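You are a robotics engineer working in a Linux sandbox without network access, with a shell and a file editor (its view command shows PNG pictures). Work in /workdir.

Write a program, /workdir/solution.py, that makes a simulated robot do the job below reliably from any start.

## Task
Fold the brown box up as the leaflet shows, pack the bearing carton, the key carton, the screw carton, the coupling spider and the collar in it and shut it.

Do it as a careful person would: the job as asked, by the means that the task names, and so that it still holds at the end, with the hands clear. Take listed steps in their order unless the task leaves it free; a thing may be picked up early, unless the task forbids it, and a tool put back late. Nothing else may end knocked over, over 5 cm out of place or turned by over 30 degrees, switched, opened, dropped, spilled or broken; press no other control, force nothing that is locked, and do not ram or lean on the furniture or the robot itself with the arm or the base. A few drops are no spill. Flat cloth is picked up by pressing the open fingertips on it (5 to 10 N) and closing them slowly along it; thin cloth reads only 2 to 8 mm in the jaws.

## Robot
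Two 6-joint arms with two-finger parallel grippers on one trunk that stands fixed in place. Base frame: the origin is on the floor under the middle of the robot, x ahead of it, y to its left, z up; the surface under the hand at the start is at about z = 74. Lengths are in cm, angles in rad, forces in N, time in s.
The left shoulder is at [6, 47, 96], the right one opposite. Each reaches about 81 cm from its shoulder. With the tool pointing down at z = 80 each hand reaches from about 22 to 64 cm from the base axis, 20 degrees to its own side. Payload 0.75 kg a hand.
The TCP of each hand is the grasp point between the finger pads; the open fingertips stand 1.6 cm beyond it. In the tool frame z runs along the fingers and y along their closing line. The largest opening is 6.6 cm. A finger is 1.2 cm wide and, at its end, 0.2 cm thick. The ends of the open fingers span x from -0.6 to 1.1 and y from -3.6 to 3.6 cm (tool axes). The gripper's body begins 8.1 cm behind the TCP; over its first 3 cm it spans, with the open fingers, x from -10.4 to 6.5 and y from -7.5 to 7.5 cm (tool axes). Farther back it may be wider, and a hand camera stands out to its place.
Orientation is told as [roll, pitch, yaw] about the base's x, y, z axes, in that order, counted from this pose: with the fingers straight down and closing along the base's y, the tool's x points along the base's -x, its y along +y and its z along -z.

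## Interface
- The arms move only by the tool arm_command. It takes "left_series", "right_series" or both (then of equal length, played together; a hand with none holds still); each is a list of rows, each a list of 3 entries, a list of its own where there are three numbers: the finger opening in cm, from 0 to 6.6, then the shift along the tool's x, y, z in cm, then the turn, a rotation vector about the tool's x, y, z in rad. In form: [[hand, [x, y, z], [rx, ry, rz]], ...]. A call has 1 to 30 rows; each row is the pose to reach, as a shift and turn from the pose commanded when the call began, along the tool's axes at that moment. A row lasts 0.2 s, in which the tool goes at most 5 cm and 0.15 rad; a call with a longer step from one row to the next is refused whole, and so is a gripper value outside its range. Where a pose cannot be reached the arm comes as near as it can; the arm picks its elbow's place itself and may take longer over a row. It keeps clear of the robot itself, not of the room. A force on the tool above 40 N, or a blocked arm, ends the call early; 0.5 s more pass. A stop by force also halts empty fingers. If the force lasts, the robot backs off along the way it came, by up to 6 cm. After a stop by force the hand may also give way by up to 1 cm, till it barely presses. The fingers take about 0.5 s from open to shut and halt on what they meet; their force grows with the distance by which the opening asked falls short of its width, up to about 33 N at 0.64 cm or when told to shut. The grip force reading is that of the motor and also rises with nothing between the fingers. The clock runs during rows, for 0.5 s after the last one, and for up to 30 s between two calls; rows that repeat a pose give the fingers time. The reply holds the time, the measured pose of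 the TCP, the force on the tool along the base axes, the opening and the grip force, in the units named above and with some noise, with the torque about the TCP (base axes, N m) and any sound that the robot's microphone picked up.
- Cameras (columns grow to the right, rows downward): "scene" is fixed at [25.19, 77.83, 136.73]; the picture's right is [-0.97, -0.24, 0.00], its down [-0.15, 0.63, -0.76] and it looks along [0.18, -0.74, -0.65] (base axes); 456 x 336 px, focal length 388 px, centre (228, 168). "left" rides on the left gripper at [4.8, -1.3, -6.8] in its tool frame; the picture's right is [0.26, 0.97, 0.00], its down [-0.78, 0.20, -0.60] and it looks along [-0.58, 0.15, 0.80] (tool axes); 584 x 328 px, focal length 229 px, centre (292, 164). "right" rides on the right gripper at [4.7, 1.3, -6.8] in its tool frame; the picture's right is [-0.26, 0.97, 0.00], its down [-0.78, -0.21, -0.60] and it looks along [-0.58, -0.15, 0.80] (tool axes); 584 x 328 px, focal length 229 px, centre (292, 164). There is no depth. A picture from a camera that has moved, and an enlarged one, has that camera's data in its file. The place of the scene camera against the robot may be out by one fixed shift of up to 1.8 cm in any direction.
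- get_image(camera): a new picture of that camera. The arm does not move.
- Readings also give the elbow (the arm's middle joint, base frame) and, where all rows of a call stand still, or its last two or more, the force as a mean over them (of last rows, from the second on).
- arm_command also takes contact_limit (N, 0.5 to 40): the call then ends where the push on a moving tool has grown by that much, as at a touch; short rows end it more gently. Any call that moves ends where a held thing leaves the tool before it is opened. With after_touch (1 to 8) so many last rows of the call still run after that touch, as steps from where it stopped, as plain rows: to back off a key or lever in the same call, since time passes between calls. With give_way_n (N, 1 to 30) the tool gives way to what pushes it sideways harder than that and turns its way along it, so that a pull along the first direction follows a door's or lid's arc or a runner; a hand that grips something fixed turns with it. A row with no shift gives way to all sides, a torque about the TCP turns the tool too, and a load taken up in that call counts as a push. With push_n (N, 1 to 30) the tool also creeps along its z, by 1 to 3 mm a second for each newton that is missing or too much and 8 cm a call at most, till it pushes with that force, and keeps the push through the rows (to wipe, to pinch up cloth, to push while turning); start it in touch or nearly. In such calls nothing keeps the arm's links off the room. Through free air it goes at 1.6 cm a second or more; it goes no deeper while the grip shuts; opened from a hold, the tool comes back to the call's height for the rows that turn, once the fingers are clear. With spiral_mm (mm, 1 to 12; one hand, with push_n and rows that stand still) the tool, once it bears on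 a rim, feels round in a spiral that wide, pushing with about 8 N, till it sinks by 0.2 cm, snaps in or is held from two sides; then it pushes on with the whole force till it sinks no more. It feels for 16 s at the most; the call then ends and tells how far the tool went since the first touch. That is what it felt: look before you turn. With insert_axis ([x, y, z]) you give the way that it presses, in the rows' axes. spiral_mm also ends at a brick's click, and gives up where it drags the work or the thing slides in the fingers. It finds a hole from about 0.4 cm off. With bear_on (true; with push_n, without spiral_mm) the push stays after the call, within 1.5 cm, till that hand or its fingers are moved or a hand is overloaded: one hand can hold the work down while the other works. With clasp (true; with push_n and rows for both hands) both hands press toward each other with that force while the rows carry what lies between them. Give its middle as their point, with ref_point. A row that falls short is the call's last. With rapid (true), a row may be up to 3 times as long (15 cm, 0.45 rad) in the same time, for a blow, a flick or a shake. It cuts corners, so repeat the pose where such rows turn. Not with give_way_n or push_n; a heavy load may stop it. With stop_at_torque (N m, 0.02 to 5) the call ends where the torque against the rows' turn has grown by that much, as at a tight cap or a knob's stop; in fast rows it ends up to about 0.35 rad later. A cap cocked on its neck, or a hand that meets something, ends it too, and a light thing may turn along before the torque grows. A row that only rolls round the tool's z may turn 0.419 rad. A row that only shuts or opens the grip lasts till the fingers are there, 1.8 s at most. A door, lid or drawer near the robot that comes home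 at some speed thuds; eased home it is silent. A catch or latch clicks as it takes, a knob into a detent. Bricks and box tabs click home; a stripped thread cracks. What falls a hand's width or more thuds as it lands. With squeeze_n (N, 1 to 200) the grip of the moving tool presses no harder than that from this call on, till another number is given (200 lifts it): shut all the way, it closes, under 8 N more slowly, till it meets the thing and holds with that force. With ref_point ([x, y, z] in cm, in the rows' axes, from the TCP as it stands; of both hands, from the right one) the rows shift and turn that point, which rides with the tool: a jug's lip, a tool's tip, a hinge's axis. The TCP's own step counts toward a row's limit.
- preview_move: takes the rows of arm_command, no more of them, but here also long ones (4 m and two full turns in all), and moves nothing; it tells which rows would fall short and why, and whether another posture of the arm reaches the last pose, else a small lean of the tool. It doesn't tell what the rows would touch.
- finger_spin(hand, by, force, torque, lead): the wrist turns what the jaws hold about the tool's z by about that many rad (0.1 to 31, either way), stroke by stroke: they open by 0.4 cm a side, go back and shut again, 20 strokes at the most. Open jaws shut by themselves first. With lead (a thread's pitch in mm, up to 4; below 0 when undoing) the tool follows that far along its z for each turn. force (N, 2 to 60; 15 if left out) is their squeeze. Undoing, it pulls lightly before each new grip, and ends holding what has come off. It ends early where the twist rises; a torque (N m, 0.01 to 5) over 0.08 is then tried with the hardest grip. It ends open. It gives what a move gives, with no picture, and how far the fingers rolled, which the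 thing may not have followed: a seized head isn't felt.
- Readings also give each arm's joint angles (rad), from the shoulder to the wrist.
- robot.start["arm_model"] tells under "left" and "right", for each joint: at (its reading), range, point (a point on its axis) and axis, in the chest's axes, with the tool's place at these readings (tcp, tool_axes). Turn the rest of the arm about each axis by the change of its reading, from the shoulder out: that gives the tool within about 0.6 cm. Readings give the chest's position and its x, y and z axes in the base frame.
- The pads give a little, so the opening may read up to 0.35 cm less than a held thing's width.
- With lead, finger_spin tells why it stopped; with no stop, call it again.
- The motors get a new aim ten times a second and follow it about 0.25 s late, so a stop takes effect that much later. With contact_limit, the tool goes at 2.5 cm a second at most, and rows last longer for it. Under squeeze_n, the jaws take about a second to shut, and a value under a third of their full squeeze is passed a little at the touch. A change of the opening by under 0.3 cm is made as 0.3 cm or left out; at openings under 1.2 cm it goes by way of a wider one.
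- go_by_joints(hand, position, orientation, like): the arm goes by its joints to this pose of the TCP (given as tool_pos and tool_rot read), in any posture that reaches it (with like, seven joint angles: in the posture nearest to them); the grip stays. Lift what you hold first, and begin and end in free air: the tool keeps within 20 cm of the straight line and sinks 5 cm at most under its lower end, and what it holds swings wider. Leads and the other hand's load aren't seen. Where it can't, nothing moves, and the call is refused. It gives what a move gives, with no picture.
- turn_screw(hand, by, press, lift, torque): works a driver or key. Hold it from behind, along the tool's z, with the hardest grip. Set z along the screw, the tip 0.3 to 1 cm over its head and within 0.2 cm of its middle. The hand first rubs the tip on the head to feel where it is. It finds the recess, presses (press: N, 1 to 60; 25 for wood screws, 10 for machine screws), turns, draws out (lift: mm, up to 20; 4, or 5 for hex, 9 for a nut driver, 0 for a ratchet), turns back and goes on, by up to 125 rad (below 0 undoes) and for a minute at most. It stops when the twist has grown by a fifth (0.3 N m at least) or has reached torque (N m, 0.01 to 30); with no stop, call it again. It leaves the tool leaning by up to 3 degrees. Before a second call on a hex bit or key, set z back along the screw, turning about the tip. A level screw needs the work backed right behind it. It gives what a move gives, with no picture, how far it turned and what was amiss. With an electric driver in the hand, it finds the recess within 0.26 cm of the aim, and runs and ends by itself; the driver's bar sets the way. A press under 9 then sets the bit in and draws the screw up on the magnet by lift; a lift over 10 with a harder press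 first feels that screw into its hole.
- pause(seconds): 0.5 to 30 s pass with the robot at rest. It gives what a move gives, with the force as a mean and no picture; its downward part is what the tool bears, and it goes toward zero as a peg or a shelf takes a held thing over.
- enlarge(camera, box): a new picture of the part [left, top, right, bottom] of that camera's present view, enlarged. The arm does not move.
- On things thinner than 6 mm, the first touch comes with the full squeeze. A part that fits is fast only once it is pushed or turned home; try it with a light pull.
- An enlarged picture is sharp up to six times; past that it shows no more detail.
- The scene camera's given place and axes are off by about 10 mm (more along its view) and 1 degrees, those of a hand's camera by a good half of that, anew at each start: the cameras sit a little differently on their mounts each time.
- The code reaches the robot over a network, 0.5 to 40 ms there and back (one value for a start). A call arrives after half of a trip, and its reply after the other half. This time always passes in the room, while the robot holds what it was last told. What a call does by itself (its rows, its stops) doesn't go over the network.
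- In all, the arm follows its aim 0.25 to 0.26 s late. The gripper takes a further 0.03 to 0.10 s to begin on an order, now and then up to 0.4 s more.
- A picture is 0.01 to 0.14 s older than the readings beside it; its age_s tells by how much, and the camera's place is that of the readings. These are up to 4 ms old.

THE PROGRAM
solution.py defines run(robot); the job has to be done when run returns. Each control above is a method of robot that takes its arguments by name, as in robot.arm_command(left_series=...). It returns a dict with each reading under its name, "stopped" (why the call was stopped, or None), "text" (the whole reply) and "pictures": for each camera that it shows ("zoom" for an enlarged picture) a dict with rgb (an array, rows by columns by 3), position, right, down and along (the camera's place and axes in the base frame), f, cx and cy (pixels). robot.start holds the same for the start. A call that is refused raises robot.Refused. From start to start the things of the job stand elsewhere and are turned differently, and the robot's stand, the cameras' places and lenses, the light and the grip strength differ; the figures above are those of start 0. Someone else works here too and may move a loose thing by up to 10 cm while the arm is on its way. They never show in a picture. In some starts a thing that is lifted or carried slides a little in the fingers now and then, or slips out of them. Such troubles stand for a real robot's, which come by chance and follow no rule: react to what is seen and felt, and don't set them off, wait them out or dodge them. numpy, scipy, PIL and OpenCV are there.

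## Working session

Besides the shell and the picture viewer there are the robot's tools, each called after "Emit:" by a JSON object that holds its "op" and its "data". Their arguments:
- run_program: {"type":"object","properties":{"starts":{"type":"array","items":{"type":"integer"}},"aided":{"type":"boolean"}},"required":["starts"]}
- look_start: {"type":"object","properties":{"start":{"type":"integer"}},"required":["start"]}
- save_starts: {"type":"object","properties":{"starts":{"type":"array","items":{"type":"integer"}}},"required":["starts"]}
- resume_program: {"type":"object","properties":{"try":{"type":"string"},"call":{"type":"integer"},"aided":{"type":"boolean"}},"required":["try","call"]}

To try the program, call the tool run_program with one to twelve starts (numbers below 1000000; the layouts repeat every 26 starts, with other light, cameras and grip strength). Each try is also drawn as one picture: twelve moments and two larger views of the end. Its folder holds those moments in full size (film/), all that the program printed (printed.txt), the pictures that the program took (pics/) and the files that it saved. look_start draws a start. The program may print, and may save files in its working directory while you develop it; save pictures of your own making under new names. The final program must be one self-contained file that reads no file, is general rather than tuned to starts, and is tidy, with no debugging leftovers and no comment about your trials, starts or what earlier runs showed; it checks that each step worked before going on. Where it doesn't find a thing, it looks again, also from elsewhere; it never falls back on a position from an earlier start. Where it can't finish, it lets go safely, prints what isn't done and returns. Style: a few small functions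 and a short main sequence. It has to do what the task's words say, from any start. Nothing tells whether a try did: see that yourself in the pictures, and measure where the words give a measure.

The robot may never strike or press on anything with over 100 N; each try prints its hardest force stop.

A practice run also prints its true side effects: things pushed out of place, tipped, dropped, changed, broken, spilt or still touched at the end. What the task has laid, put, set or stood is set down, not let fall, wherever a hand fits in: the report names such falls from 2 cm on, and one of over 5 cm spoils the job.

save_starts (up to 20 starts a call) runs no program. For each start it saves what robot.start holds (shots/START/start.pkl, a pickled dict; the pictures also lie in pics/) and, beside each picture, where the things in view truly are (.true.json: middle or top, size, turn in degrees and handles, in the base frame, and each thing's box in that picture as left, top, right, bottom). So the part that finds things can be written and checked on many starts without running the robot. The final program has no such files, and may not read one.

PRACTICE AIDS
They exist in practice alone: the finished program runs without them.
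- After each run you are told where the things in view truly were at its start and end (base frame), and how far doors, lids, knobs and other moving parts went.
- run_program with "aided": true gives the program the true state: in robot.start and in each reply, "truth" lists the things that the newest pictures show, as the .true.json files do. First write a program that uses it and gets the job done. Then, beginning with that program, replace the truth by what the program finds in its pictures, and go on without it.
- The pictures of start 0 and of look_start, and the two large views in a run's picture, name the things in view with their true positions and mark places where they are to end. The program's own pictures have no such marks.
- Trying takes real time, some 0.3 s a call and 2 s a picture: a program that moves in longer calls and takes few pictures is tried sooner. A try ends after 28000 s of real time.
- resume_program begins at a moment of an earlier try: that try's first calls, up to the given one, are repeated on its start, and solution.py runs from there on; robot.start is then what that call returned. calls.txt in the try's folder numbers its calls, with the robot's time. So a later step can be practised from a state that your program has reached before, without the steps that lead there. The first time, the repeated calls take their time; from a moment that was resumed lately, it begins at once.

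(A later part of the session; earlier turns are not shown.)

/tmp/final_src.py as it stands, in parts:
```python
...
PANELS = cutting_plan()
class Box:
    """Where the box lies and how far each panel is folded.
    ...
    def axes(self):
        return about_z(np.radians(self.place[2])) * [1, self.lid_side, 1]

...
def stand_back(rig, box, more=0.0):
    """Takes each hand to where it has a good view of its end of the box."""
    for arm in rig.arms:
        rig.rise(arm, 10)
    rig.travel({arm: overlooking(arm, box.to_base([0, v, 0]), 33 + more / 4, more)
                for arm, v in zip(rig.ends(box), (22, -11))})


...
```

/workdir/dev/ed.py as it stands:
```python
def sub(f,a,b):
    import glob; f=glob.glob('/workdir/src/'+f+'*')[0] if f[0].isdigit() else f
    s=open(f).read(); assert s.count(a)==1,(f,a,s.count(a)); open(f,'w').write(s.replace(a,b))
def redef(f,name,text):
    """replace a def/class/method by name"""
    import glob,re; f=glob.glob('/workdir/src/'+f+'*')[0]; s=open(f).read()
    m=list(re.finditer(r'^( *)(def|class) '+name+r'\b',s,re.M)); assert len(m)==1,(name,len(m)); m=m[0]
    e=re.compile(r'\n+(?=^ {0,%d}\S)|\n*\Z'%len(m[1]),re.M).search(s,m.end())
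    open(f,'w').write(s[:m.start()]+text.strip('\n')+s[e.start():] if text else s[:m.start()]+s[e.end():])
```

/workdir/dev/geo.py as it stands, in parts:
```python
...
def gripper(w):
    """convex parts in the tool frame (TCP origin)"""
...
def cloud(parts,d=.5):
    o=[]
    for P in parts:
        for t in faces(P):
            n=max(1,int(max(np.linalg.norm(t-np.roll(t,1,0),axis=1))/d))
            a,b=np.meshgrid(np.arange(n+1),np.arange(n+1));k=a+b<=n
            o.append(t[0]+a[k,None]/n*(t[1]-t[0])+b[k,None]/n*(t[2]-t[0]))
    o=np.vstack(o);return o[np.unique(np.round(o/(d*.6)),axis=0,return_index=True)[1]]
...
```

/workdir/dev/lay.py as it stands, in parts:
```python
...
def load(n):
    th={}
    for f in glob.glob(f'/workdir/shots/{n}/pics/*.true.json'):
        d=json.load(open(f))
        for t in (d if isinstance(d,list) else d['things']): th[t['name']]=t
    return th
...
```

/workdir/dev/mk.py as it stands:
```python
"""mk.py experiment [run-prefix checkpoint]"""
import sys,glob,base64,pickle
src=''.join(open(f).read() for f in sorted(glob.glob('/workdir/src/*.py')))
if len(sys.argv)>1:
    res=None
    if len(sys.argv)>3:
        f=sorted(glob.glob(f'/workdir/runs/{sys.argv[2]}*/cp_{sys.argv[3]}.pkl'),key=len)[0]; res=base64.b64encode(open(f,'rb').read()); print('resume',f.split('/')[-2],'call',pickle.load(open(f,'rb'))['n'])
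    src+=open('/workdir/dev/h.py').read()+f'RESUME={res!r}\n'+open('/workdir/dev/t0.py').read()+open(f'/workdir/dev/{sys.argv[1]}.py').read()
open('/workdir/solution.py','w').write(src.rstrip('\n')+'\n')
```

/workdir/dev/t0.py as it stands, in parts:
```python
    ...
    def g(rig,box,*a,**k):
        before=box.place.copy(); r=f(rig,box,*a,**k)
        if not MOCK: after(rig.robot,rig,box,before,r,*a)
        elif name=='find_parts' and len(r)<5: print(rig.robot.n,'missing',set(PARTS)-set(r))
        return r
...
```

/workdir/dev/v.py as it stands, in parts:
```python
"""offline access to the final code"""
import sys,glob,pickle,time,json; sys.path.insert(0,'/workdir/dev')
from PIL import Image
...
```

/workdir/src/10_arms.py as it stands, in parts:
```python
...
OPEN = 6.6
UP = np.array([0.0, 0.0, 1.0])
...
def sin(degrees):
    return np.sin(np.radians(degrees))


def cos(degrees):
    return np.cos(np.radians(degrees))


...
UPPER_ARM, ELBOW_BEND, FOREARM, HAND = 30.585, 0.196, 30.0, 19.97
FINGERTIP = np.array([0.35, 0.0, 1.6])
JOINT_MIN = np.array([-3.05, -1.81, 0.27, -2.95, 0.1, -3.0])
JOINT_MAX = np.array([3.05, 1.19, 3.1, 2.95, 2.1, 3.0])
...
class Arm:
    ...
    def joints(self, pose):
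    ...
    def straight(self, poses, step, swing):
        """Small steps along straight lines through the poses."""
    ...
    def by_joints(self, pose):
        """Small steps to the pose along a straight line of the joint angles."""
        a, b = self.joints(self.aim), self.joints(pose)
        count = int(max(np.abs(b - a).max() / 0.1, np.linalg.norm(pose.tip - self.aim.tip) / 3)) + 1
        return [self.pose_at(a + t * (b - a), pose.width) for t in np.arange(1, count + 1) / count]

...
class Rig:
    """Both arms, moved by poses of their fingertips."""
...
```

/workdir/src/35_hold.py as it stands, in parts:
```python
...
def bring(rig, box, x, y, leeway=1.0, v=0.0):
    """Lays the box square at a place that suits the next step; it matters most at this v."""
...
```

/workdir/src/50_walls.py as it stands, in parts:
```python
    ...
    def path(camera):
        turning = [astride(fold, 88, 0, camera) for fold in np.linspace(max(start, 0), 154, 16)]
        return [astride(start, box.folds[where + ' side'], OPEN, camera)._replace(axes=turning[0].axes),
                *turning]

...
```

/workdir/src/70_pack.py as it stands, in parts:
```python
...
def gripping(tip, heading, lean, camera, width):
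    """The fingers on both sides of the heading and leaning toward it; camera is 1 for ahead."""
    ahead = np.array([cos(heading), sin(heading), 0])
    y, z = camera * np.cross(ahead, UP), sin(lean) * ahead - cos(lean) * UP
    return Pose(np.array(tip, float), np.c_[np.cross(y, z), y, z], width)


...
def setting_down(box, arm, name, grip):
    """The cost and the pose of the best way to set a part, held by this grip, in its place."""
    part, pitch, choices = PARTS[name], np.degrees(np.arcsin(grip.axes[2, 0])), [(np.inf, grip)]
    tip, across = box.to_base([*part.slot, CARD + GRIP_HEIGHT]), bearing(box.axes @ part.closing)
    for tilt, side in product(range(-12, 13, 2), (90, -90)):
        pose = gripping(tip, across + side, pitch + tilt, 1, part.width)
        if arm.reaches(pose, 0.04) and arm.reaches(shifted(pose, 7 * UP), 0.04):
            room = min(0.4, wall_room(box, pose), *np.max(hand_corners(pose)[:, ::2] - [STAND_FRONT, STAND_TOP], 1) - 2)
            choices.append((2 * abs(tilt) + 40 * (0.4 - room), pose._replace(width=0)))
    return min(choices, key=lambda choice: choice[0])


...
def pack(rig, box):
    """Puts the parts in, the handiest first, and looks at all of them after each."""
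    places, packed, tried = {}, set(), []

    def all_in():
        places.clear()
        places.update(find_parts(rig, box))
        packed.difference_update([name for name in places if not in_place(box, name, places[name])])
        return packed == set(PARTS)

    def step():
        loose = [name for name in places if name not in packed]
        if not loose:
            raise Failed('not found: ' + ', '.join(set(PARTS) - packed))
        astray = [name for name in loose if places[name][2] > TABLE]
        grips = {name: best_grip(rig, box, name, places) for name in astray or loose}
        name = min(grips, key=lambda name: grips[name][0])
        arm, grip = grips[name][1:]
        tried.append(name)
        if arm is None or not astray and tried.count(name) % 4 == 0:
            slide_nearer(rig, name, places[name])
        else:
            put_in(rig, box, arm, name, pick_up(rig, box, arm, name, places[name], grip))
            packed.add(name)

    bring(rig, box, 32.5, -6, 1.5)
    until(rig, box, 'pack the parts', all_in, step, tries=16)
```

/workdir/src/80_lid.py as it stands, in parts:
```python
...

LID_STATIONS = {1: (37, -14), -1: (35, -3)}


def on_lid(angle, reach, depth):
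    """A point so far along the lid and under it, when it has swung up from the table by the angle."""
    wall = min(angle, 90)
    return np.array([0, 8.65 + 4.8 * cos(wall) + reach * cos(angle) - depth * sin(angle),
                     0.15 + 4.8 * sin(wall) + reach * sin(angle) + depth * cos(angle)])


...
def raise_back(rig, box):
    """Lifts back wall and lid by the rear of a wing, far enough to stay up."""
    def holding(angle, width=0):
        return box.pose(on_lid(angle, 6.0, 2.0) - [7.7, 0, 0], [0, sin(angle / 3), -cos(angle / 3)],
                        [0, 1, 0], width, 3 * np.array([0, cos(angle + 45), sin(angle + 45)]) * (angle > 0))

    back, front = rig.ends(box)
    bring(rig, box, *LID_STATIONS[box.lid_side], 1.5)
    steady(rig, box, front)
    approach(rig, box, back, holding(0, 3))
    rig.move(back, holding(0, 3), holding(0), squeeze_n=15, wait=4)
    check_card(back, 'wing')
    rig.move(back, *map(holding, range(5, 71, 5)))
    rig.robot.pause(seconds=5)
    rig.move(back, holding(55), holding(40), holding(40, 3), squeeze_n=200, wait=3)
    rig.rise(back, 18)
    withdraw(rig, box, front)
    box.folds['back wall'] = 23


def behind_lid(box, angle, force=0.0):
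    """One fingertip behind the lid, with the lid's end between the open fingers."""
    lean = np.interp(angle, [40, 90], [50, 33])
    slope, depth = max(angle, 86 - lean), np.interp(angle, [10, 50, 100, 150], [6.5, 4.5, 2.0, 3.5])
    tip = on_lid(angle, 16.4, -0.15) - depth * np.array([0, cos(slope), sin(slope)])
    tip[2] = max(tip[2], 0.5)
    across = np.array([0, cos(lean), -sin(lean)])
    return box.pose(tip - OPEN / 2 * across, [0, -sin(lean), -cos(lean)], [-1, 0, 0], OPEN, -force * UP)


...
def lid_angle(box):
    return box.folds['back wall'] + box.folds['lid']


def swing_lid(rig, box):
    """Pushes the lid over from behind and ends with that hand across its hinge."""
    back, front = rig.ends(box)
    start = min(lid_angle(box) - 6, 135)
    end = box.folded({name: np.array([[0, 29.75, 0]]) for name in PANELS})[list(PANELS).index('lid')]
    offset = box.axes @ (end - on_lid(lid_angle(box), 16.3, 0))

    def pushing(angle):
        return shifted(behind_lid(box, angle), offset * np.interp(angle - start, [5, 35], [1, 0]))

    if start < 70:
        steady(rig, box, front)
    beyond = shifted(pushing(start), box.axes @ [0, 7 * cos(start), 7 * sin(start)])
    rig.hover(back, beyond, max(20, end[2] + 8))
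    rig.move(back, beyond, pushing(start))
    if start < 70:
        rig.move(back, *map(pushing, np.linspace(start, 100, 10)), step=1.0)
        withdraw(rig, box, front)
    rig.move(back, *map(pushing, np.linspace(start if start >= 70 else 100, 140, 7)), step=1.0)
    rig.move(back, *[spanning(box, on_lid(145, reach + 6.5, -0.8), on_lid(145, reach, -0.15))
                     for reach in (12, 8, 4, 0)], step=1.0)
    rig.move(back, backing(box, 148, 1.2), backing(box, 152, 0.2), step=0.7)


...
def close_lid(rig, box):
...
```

```bash
cd /workdir && cat > /tmp/e.py <<'EOF'
import sys; sys.path.insert(0,'/workdir/dev')
from ed import *
sub('70',"""    for tilt, side in product(range(-12, 13, 2), (90, -90)):
        pose = gripping(tip, across + side, pitch + tilt, 1, part.width)
""","""    for tilt, side, skew in product(range(-9, 10, 3), (90, -90), (0, -15, 15, -30, 30) if part.symmetry < 90 else [0]):
        pose = gripping(tip, across + side + skew, pitch + tilt, 1, part.width)
""")
sub('70',"bring(rig, box, 32.5, -6, 1.5)","bring(rig, box, 33, -5.5 if box.lid_side > 0 else 0)")
EOF
python /tmp/e.py; cat > dev/plan.py <<'EOF'
import sys; sys.path.insert(0,'/workdir/dev')
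import v
from v import *
from geo import gripper,cloud
CL={w:cloud(gripper(w),1.2) for w in range(8)}
class Robot:
    start=pickle.load(open('/workdir/shots/0/start.pkl','rb'))
    def pause(s,**k): pass
class Dry(Rig):
    def __init__(s): Rig.__init__(s,Robot()); s.w={}; s.bad={}
    def restate(s,a): pass
    def move(s,arm,*poses,**k): s.play({arm:arm.straight(poses,2.5,.2)})
    def travel(s,g): s.play({a:a.by_joints(p) for a,p in g.items()})
    def play(s,paths,**k):
        f=sys._getframe(1)
        while f.f_code.co_name in('move','travel','hover','rise','approach','land'): f=f.f_back
        f=f'{f.f_code.co_name}:{f.f_lineno-f.f_code.co_firstlineno}'
        def note(k,x): s.w[k]=min(s.w.get(k,(99,'')),(round(float(x),1),f))
        for a,P in paths.items():
            for p in P:
                a.aim=p; a.width=max(p.width,.2); C=(CL[int(round(max(p.width,0)))]-FINGERTIP)@p.axes.T+p.tip
                note('reach',60.5-np.linalg.norm(p.tip-p.axes@(FINGERTIP+HAND*UP)-a.shoulder)); q=a.joints(p); note('lim',np.degrees(min((q-JOINT_MIN)[[0,1,3,4,5]].min(),(JOINT_MAX-q).min())))
                for KEY in(31.5,41.5): note(f'k{KEY:.0f}',min(np.linalg.norm(np.maximum(np.abs(C-[x,KEY,z])-h,0),axis=1).min() for x,z,h in((30.5,84.6,[.8,3.6,.8]),(30.5,80,[.4,.4,5]),(30.5,76.1,[3,3,2.1]),(47.5,75.5,[9.5,5,1.5]))))
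if __name__=='__main__':
  v.glance=v.bring=lambda *a:None
  for side,x,y in eval(sys.argv[1]):
    r=Dry(); b=Box([x,y,0],side); b.folds.update({k:90 for k in PANELS if k not in('floor','lid','back wall')}); stand_back(r,b); r.w={}
    raise_back(r,b); b.folds['lid']=-2; stand_back(r,b); close_lid(r,b); print(side,x,y,*[f'{k} {a} {f}' for k,(a,f) in r.w.items()],sep=' | ')
EOF
python dev/plan.py "list(product([1],(33,36,39),(-6,-10,-14,-18)))+list(product([-1],(33,36),(0,4,8)))"
```

```text
1 | 33 | -6 | reach 4.9 raise_back:12 | lim 21.1 swing_lid:21 | k32 0.0 swing_lid:14 | k42 1.0 swing_lid:14
1 | 33 | -10 | reach 1.2 raise_back:12 | lim 9.5 raise_back:12 | k32 0.0 swing_lid:14 | k42 5.0 swing_lid:14
1 | 33 | -14 | reach -2.6 raise_back:12 | lim -2.7 raise_back:12 | k32 0.0 swing_lid:14 | k42 8.6 swing_lid:14
1 | 33 | -18 | reach -6.3 raise_back:12 | lim -3.2 raise_back:12 | k32 3.0 swing_lid:14 | k42 11.2 swing_lid:14
1 | 36 | -6 | reach 3.8 raise_back:12 | lim 18.6 raise_back:12 | k32 0.0 swing_lid:14 | k42 2.3 swing_lid:14
1 | 36 | -10 | reach 0.2 raise_back:12 | lim 2.7 raise_back:12 | k32 0.0 swing_lid:14 | k42 5.4 swing_lid:14
1 | 36 | -14 | reach -3.5 raise_back:12 | lim -2.8 raise_back:12 | k32 2.1 swing_lid:14 | k42 9.0 swing_lid:14
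1 | 36 | -18 | reach -7.3 raise_back:12 | lim -3.8 swing_lid:19 | k32 3.7 swing_lid:14 | k42 11.5 swing_lid:14
1 | 39 | -6 | reach 2.6 raise_back:12 | lim 14.8 raise_back:12 | k32 0.9 swing_lid:14 | k42 4.1 swing_lid:14
1 | 39 | -10 | reach -1.0 raise_back:12 | lim -2.5 raise_back:12 | k32 1.6 swing_lid:14 | k42 6.5 swing_lid:14
1 | 39 | -14 | reach -4.6 raise_back:12 | lim -3.0 raise_back:12 | k32 3.4 swing_lid:14 | k42 9.4 swing_lid:14
1 | 39 | -18 | reach -8.3 raise_back:12 | lim -4.8 swing_lid:19 | k32 5.2 swing_lid:14 | k42 12.5 swing_lid:14
-1 | 33 | 0 | reach 8.3 tuck_flap:6 | lim 22.4 swing_lid:21 | k32 6.3 stand_back:4 | k42 9.0 withdraw:4
-1 | 33 | 4 | reach 6.8 raise_back:12 | lim 21.3 swing_lid:21 | k32 4.2 tuck_flap:5 | k42 8.1 withdraw:4
-1 | 33 | 8 | reach 3.1 raise_back:12 | lim 16.4 raise_back:12 | k32 0.3 tuck_flap:6 | k42 7.5 stand_back:4
-1 | 36 | 0 | reach 6.7 tuck_flap:6 | lim 23.3 steady:6 | k32 8.1 steady:6 | k42 11.5 withdraw:4
-1 | 36 | 4 | reach 5.6 raise_back:12 | lim 23.3 raise_back:12 | k32 4.7 tuck_flap:5 | k42 10.2 withdraw:4
-1 | 36 | 8 | reach 2.0 raise_back:12 | lim 12.8 raise_back:12 | k32 2.1 tuck_flap:5 | k42 8.8 withdraw:4
```

```bash
cd /workdir && cat > /tmp/e.py <<'EOF'
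import sys; sys.path.insert(0,'/workdir/dev')
from ed import *
sub('80',"LID_STATIONS = {1: (37, -14), -1: (35, -3)}\n\n\n","")
sub('80',"bring(rig, box, *LID_STATIONS[box.lid_side], 1.5)","bring_between_hands(rig, box, 1.8)")
sub('70',"bring(rig, box, 33, -5.5 if box.lid_side > 0 else 0)","bring_between_hands(rig, box, 1)")
open('/workdir/src/35_hold.py','a').write('''

def bring_between_hands(rig, box, leeway):
    """Lays the box where both hands reach into it, with its lid clear of the tools on the left."""
    bring(rig, box, 33, -5.5 if box.lid_side > 0 else 0, leeway)
''')
redef('80','behind_lid','''
def behind_lid(box, angle):
    """One fingertip behind the lid, with the lid's end between the open fingers."""
    lean = np.interp(angle, [40, 90], [50, 33])
    slope, depth = max(angle, 86 - lean), np.interp(angle, [50, 100, 150], [4.0, 2.3, 3.5])
    tip = on_lid(angle, 16.4, -0.15) - depth * np.array([0, cos(slope), sin(slope)])
    tip[::2] = np.interp(angle, [40, 100], [4.5, 0]), max(tip[2], 0.5)
    across = np.array([0, cos(lean), -sin(lean)])
    return box.pose(tip - OPEN / 2 * across, [0, -sin(lean), -cos(lean)], [-1, 0, 0], OPEN)
''')
sub('80',"box.axes @ [0, 7 * cos(start), 7 * sin(start)])","box.axes @ [0, 5 * cos(start + 8), 5 * sin(start + 8)])")
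sub('80',"start = min(lid_angle(box) - 6, 135)","start = min(lid_angle(box) - 5, 135)")
EOF
python /tmp/e.py; python dev/plan.py "list(product([1],(31.5,33,34.5),(-3.5,-5.5,-7.5)))+list(product([-1],(33,),(-2,2)))"; python dev/mk.py t7 077_start46 wings && python dev/mock.py 20 | cut -c1-190 | head -30; python dev/mk.py t7 077_start4 wings && python dev/mock.py 4 31.5 | cut -c1-190 | head -40;  
```

```text
1 | 31.5 | -3.5 | reach 7.7 raise_back:12 | lim 20.0 swing_lid:21 | k32 0.0 swing_lid:14 | k42 2.1 swing_lid:14
1 | 31.5 | -5.5 | reach 5.9 raise_back:12 | lim 19.6 swing_lid:21 | k32 0.0 swing_lid:14 | k42 2.3 swing_lid:14
1 | 31.5 | -7.5 | reach 4.0 raise_back:12 | lim 19.2 raise_back:12 | k32 0.6 swing_lid:14 | k42 3.6 swing_lid:14
1 | 33 | -3.5 | reach 7.2 raise_back:12 | lim 21.4 swing_lid:21 | k32 0.1 swing_lid:14 | k42 3.6 swing_lid:14
1 | 33 | -5.5 | reach 5.4 raise_back:12 | lim 21.1 swing_lid:21 | k32 0.1 swing_lid:14 | k42 3.7 swing_lid:14
1 | 33 | -7.5 | reach 3.5 raise_back:12 | lim 17.8 raise_back:12 | k32 0.6 swing_lid:14 | k42 4.7 swing_lid:14
1 | 34.5 | -3.5 | reach 6.7 raise_back:12 | lim 22.9 swing_lid:21 | k32 1.5 swing_lid:14 | k42 4.1 swing_lid:14
1 | 34.5 | -5.5 | reach 4.8 raise_back:12 | lim 21.4 raise_back:12 | k32 1.6 swing_lid:14 | k42 5.2 swing_lid:14
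1 | 34.5 | -7.5 | reach 3.0 raise_back:12 | lim 16.3 raise_back:12 | k32 1.7 swing_lid:14 | k42 5.9 swing_lid:14
-1 | 33 | -2 | reach 6.6 tuck_flap:6 | lim 22.0 tuck_flap:6 | k32 7.4 stand_back:4 | k42 10.0 withdraw:4
-1 | 33 | 2 | reach 8.6 raise_back:12 | lim 21.8 swing_lid:21 | k32 5.4 stand_back:4 | k42 8.3 withdraw:4
resume 077_start46 call 663
690 FETCH bea l 53.0 25.5 74.0 18.0 pitch 0 -> 0 cost 0
712 FETCH cou r 57.1 -14.2 74.0 44.0 pitch 8 -> 8 cost 0
736 SLIDE key 57.0 7.5 74.0 102.0
754 FETCH key l 51.9 15.1 74.0 104.0 pitch 0 -> 0 cost 0
776 SLIDE scr 58.7 -2.7 74.0 161.0
792 FETCH scr r 52.0 -14.9 74.0 160.0 pitch -0 -> 0 cost 0
816 SLIDE col 66.9 -23.8 74.0 -7.0
836 FETCH col r 51.6 -14.7 74.0 21.0 pitch 0 -> 0 cost 0
CHECKPOINT pack 854
call 861 ['hover', 'approach'] platform 2.3 hands 99.0 q5 0.85 body z 17.8 q2 0.19 key 46.2
CHECKPOINT lid 913
resume 077_start4 call 676
704 FETCH bea l 51.0 17.1 74.0 77.0 pitch 0 -> 0 cost 0
730 FETCH col r 60.5 -30.6 74.0 -2.0 pitch 0 -> 0 cost 0
753 FETCH cou r 60.2 -20.6 74.0 6.0 pitch 4 -> 4 cost 0
774 SLIDE key 61.3 -8.3 74.0 74.0
788 FETCH key r 51.8 -14.8 74.0 75.0 pitch 0 -> 0 cost 0
809 SLIDE scr 55.6 5.9 74.0 106.0
823 FETCH scr l 51.8 15.0 74.0 106.0 pitch 0 -> 0 cost 0
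CHECKPOINT pack 841
call 848 ['hover', 'approach'] platform 2.3 hands 99.0 q5 0.92 body z 17.8 q2 0.31 key 5.6
call 871 ['swing_lid', 'close_lid'] platform 13.1 hands 99.0 q5 0.79 body z 7.2 q2 0.46 key 0.4
call 872 ['swing_lid', 'close_lid'] platform 12.0 hands 99.0 q5 0.72 body z 7.2 q2 0.46 key 1.0
CHECKPOINT lid 900
```

```bash
cd /workdir; git status --short | head; ls; ls src dev; wc -l src/*; cat src/00* 2>/dev/null; cat src/10_arms.py
```

```text
dev
o
oo
pics
runs
shots
solution.py
src
start0
view
dev:
an.py
cl.py
e1.py
e2.py
e3.py
e4.py
e5.py
e6.py
e7.py
e8.py
e9.py
ed.py
geo.py
h.py
kin.py
lay.py
lib0.py
mk.py
mock.py
pk.py
plan.py
recal.py
relook.py
show.py
t0.py
t1.py
t2.py
t3.py
t4.py
t5.py
t6.py
t7.py
tparts.py
v.py

src:
10_arms.py
20_box.py
30_sight.py
32_look.py
35_hold.py
40_crease.py
50_walls.py
60_parts.py
70_pack.py
80_lid.py
90_main.py
  283 src/10_arms.py
   88 src/20_box.py
  218 src/30_sight.py
  190 src/32_look.py
   72 src/35_hold.py
  127 src/40_crease.py
  126 src/50_walls.py
   74 src/60_parts.py
  176 src/70_pack.py
  138 src/80_lid.py
   16 src/90_main.py
 1508 total
"""Folds a roll-end mailer from its flat blank, packs five parts in it and shuts it.

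Lengths are in cm and forces in N. Joint angles are in rad; folds and leans are in degrees.
"""
import re
from collections import namedtuple
from contextlib import suppress
from functools import partial
from itertools import product

import cv2
import numpy as np
from scipy import ndimage
from scipy.optimize import least_squares
from scipy.spatial import cKDTree
from scipy.spatial.transform import Rotation
from scipy.stats import qmc

TABLE = 74.0
OPEN = 6.6
UP = np.array([0.0, 0.0, 1.0])
NO_PUSH = np.zeros(3)


class Failed(Exception):
    """A step did not work."""


class Blocked(Failed):
    """A move was stopped or cannot be reached."""


def sin(degrees):
    return np.sin(np.radians(degrees))


def cos(degrees):
    return np.cos(np.radians(degrees))


def bearing(vector):
    return np.degrees(np.arctan2(vector[1], vector[0]))


def unit(vector):
    return np.asarray(vector, float) / np.linalg.norm(vector)


def turn(vector):
    return cv2.Rodrigues(np.asarray(vector, float))[0]


def turn_vector(matrix):
    return Rotation.from_matrix(matrix).as_rotvec()


def about_y(angle):
    return turn([0, angle, 0])


def about_z(angle):
    return turn([0, 0, angle])


# ---------------------------------------------------------------------------------------- arms

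UPPER_ARM, ELBOW_BEND, FOREARM, HAND = 30.585, 0.196, 30.0, 19.97
FINGERTIP = np.array([0.35, 0.0, 1.6])
JOINT_MIN = np.array([-3.05, -1.81, 0.27, -2.95, 0.1, -3.0])
JOINT_MAX = np.array([3.05, 1.19, 3.1, 2.95, 2.1, 3.0])
JOINT_SAG = np.array([0, 18.5, 8.7, 0, 0, 0]) / 1000
JOINT_FRICTION = np.array([3, 10.5, 6.5, 2, 2, 4.5]) / 1000
JOINT_STIFFNESS = np.array([130, 200, 210, 45, 100, 30]) * 100.0

# The point between the fingertips, the tool's axes, the opening and the force to exert.
Pose = namedtuple('Pose', 'tip axes width push', defaults=[NO_PUSH])


def shifted(pose, shift):
    return Pose(pose.tip + shift, pose.axes, pose.width)


def lowest(pose):
    """The height of the lowest corner of the fingertips."""
    return pose.tip[2] - np.abs(pose.axes[2, :2]) @ [0.45, pose.width / 2]


def camera_frame(picture):
    axes = np.c_[picture['right'], picture['down'], picture['along']]
    return np.array(picture['position']), Rotation.from_matrix(axes).as_matrix()


class Arm:
    """Kinematics of one arm, its calibration and what it was last told."""

    def __init__(self, name, reading):
        self.name = name
        self.side = 1 if name == 'left' else -1
        self.shoulder = np.array([6.0, 47.0 * self.side, 96.0])
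        self.offsets = np.zeros(6)
        self.mount = np.zeros(6)
        self.trim = 0.0
        self.laden = False
        self.card_shade = np.array([165, 0.47, 0.06])
        self.read(reading)
        self.take_stock()
        (tcp, axes), (eye, camera) = self.reported, camera_frame(reading['pictures'][name])
        self.seat = axes.T @ (eye - tcp), axes.T @ camera

    def read(self, reading):
        self.posture = list(reading[self.name + '_joint angles'])
        self.width = reading[self.name + '_width']
        self.grip = reading[self.name + '_finger_force']
        self.force = np.array(reading[self.name + '_ft_force'])
        self.torque = np.array(reading[self.name + '_wrist_torque'])
        axes = Rotation.from_euler('xyz', reading[self.name + '_tool_rot']).as_matrix()
        tcp, axes = np.array(reading[self.name + '_tool_pos']), axes * [-1, 1, -1]
        self.reported = tcp, axes
        self.encoders = self.joints(Pose(tcp + axes @ FINGERTIP, axes, self.width))

    def take_stock(self):
        """Goes on from the measured pose, as the robot does at the start and after a stop."""
        self.told = self.reported
        self.aim = self.pose()
        self.slack = np.zeros(6)

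    def chain(self, q):
        """The TCP, the tool's axes, and a point and an axis for each joint."""
        waist = about_z(q[0])
        fore = waist @ about_y(q[1] + q[2])
        rolled = fore @ about_z(q[3])
        axes = rolled @ about_y(q[4]) @ about_z(q[5])
        elbow = self.shoulder + UPPER_ARM * (waist @ about_y(q[1] + ELBOW_BEND))[:, 2]
        wrist = elbow + FOREARM * fore[:, 2]
        points = np.array([self.shoulder, self.shoulder, elbow, wrist, wrist, wrist])
        lines = np.array([UP, waist[:, 1], waist[:, 1], fore[:, 2], rolled[:, 1], axes[:, 2]])
        return wrist + HAND * axes[:, 2], axes, points, lines

    def pose_at(self, q, width):
        tcp, axes = self.chain(q)[:2]
        return Pose(tcp + axes @ FINGERTIP, axes, width)

    def pose(self):
        return shifted(self.pose_at(self.encoders + self.offsets, self.width), -self.trim * UP)

    def joints(self, pose):
        wrist = pose.tip - pose.axes @ (FINGERTIP + HAND * UP) - self.shoulder
        span = (wrist @ wrist - UPPER_ARM ** 2 - FOREARM ** 2) / (2 * UPPER_ARM * FOREARM)
        elbow = np.arccos(np.clip(span, -1, 1))
        lift = (np.arctan2(np.hypot(*wrist[:2]), wrist[2])
                - np.arctan2(FOREARM * np.sin(elbow), UPPER_ARM + FOREARM * np.cos(elbow)))
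        waist = np.arctan2(wrist[1], wrist[0])
        rest = (about_z(waist) @ about_y(lift + elbow)).T @ pose.axes
        return np.array([waist, lift - ELBOW_BEND, elbow + ELBOW_BEND,
                         np.arctan2(rest[1, 2], rest[0, 2]), np.arccos(np.clip(rest[2, 2], -1, 1)),
                         np.arctan2(rest[2, 1], -rest[2, 0])])

    def reaches(self, pose, margin=0.0):
        q = self.joints(pose) - self.offsets
        bent = q[2] + min(self.offsets[2], 0) > JOINT_MIN[2] + np.sqrt(margin)
        return bent and (q > JOINT_MIN + margin).all() and (q < JOINT_MAX - margin).all()

    def straight(self, poses, step, swing):
        """Small steps along straight lines through the poses."""
        steps, a = [], self.aim
        for b in poses:
            twist = turn_vector(a.axes.T @ b.axes)
            count = int(max(np.linalg.norm(b.tip - a.tip) / step, np.linalg.norm(twist) / swing,
                            np.linalg.norm(b.push - a.push) / 4)) + 1
            for t in np.arange(1, count + 1) / count:
                steps.append(Pose(a.tip + t * (b.tip - a.tip), a.axes @ turn(t * twist),
                                  a.width + t * (b.width - a.width), a.push + t * (b.push - a.push)))
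            a = b
        return steps

    def by_joints(self, pose):
        """Small steps to the pose along a straight line of the joint angles."""
        a, b = self.joints(self.aim), self.joints(pose)
        count = int(max(np.abs(b - a).max() / 0.1, np.linalg.norm(pose.tip - self.aim.tip) / 3)) + 1
        return [self.pose_at(a + t * (b - a), pose.width) for t in np.arange(1, count + 1) / count]

    def orders(self, steps):
        """What to tell the robot for these steps, allowing for offsets, friction and give."""
        orders, (tcp, axes), before = [], self.told, self.joints(self.aim)
        for pose in steps:
            q = self.joints(pose)
            self.slack = np.clip(self.slack + (q - before) / 0.004, -1, 1)
            points, lines = self.chain(q)[2:]
            give = np.cross(lines, pose.tip - points) @ pose.push / JOINT_STIFFNESS
            goal = self.chain(q - self.offsets - JOINT_SAG + JOINT_FRICTION * self.slack + give)
            goal = goal[0] + self.trim * UP, goal[1]
            shift, twist = goal[0] - tcp, turn_vector(axes.T @ goal[1])
            count = int(max(np.linalg.norm(shift) / 4.9, np.linalg.norm(twist) / 0.148)) + 1
            orders += [(tcp + t * shift, axes @ turn(t * twist), float(np.clip(pose.width, 0, OPEN)))
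                       for t in np.arange(1, count + 1) / count]
            tcp, axes, before, self.aim = goal[0], goal[1], q, pose
        return orders

    def rows(self, orders):
        tcp, axes = self.told
        self.told = orders[-1][:2]
        return [[width, (axes.T @ (p - tcp)).tolist(), turn_vector(axes.T @ r).tolist()]
                for p, r, width in orders]


class Rig:
    """Both arms, moved by poses of their fingertips."""

    def __init__(self, robot):
        self.robot = robot
        self.arms = [Arm(name, robot.start) for name in ('left', 'right')]
        self.clicks = 0

    def ends(self, box):
        """The arm on the side of the lid, and the one on the side of the front wall."""
        return self.arms[::box.lid_side]

    def take(self, reading):
        for arm in self.arms:
            arm.read(reading)
        self.clicks += reading['text'].partition('heard:')[2].count('click')

    def play(self, paths, wait=1, **options):
        orders = {arm: arm.orders(steps) for arm, steps in paths.items()}
        count, done = max(map(len, orders.values())) + wait, 0
        for series in orders.values():
            series += series[-1:] * (count - len(series))
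        while done < count:
            rows = {arm.name + '_series': arm.rows(series[done:done + 30])
                    for arm, series in orders.items()}
            reply = self.robot.arm_command(**rows, **options)
            self.take(reply)
            let_slip = re.search(r'row (\d+).*left the tool', reply['text'])
            if let_slip and len(paths) == 1 and not any(arm.laden for arm in paths):
                arm, = paths
                done += max(int(let_slip[1]) - 1, 1)
                arm.told = orders[arm][done - 1][:2]
                self.restate(arm)
            elif reply['stopped'] or 'out of reach' in reply['text']:
                for arm in paths:
                    arm.take_stock()
                raise Blocked(reply['stopped'] or 'a pose was out of reach')
            else:
                done += 30

    def move(self, arm, *poses, step=2.0, swing=0.08, **options):
        """Takes one hand through the poses along straight lines."""
        steps = arm.straight(poses, step, swing)
        if not all(map(arm.reaches, poses)):
            raise Blocked(f'the {arm.name} hand cannot reach that far')
        self.play({arm: steps}, **options)

    def travel(self, goals):
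        """Takes the hands through free air."""
        if not all(arm.reaches(pose) for arm, pose in goals.items()):
            raise Blocked('a hand cannot reach that far')
        self.play({arm: arm.by_joints(pose) for arm, pose in goals.items()}, wait=4)

    def restate(self, arm):
        """Tells the present pose outright, since the robot's sum of many small rows drifts."""
        tcp, axes = arm.told
        angles = Rotation.from_matrix(axes * [-1, 1, -1]).as_euler('xyz')
        self.take(self.robot.go_by_joints(hand=arm.name, position=tcp.tolist(),
                                          orientation=angles.tolist(), like=arm.posture))

    def rise(self, arm, height):
        """Lifts the fingertips to at least this height above the table."""
        missing = TABLE + height - arm.aim.tip[2]
        if missing > 0.5:
            self.move(arm, shifted(arm.aim, missing * UP), step=3.0)

    def hover(self, arm, pose, height=9.0):
        """Brings the hand over a pose, at this height above the table."""
        self.rise(arm, height)
        self.travel({arm: shifted(pose, (TABLE + height - pose.tip[2]) * UP)})
        self.restate(arm)

    def land(self, arm, pose):
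        """Sets a fingertip down gently and learns from the touch how high the hand truly is."""
        self.move(arm, shifted(pose, 1.2 * UP), wait=0)
        self.move(arm, shifted(pose, 0), pose._replace(push=-8 * UP), step=0.41)
        arm.trim += np.clip(lowest(arm.pose()) - lowest(pose), -0.5, 0.5)
bash: git: command not found
```

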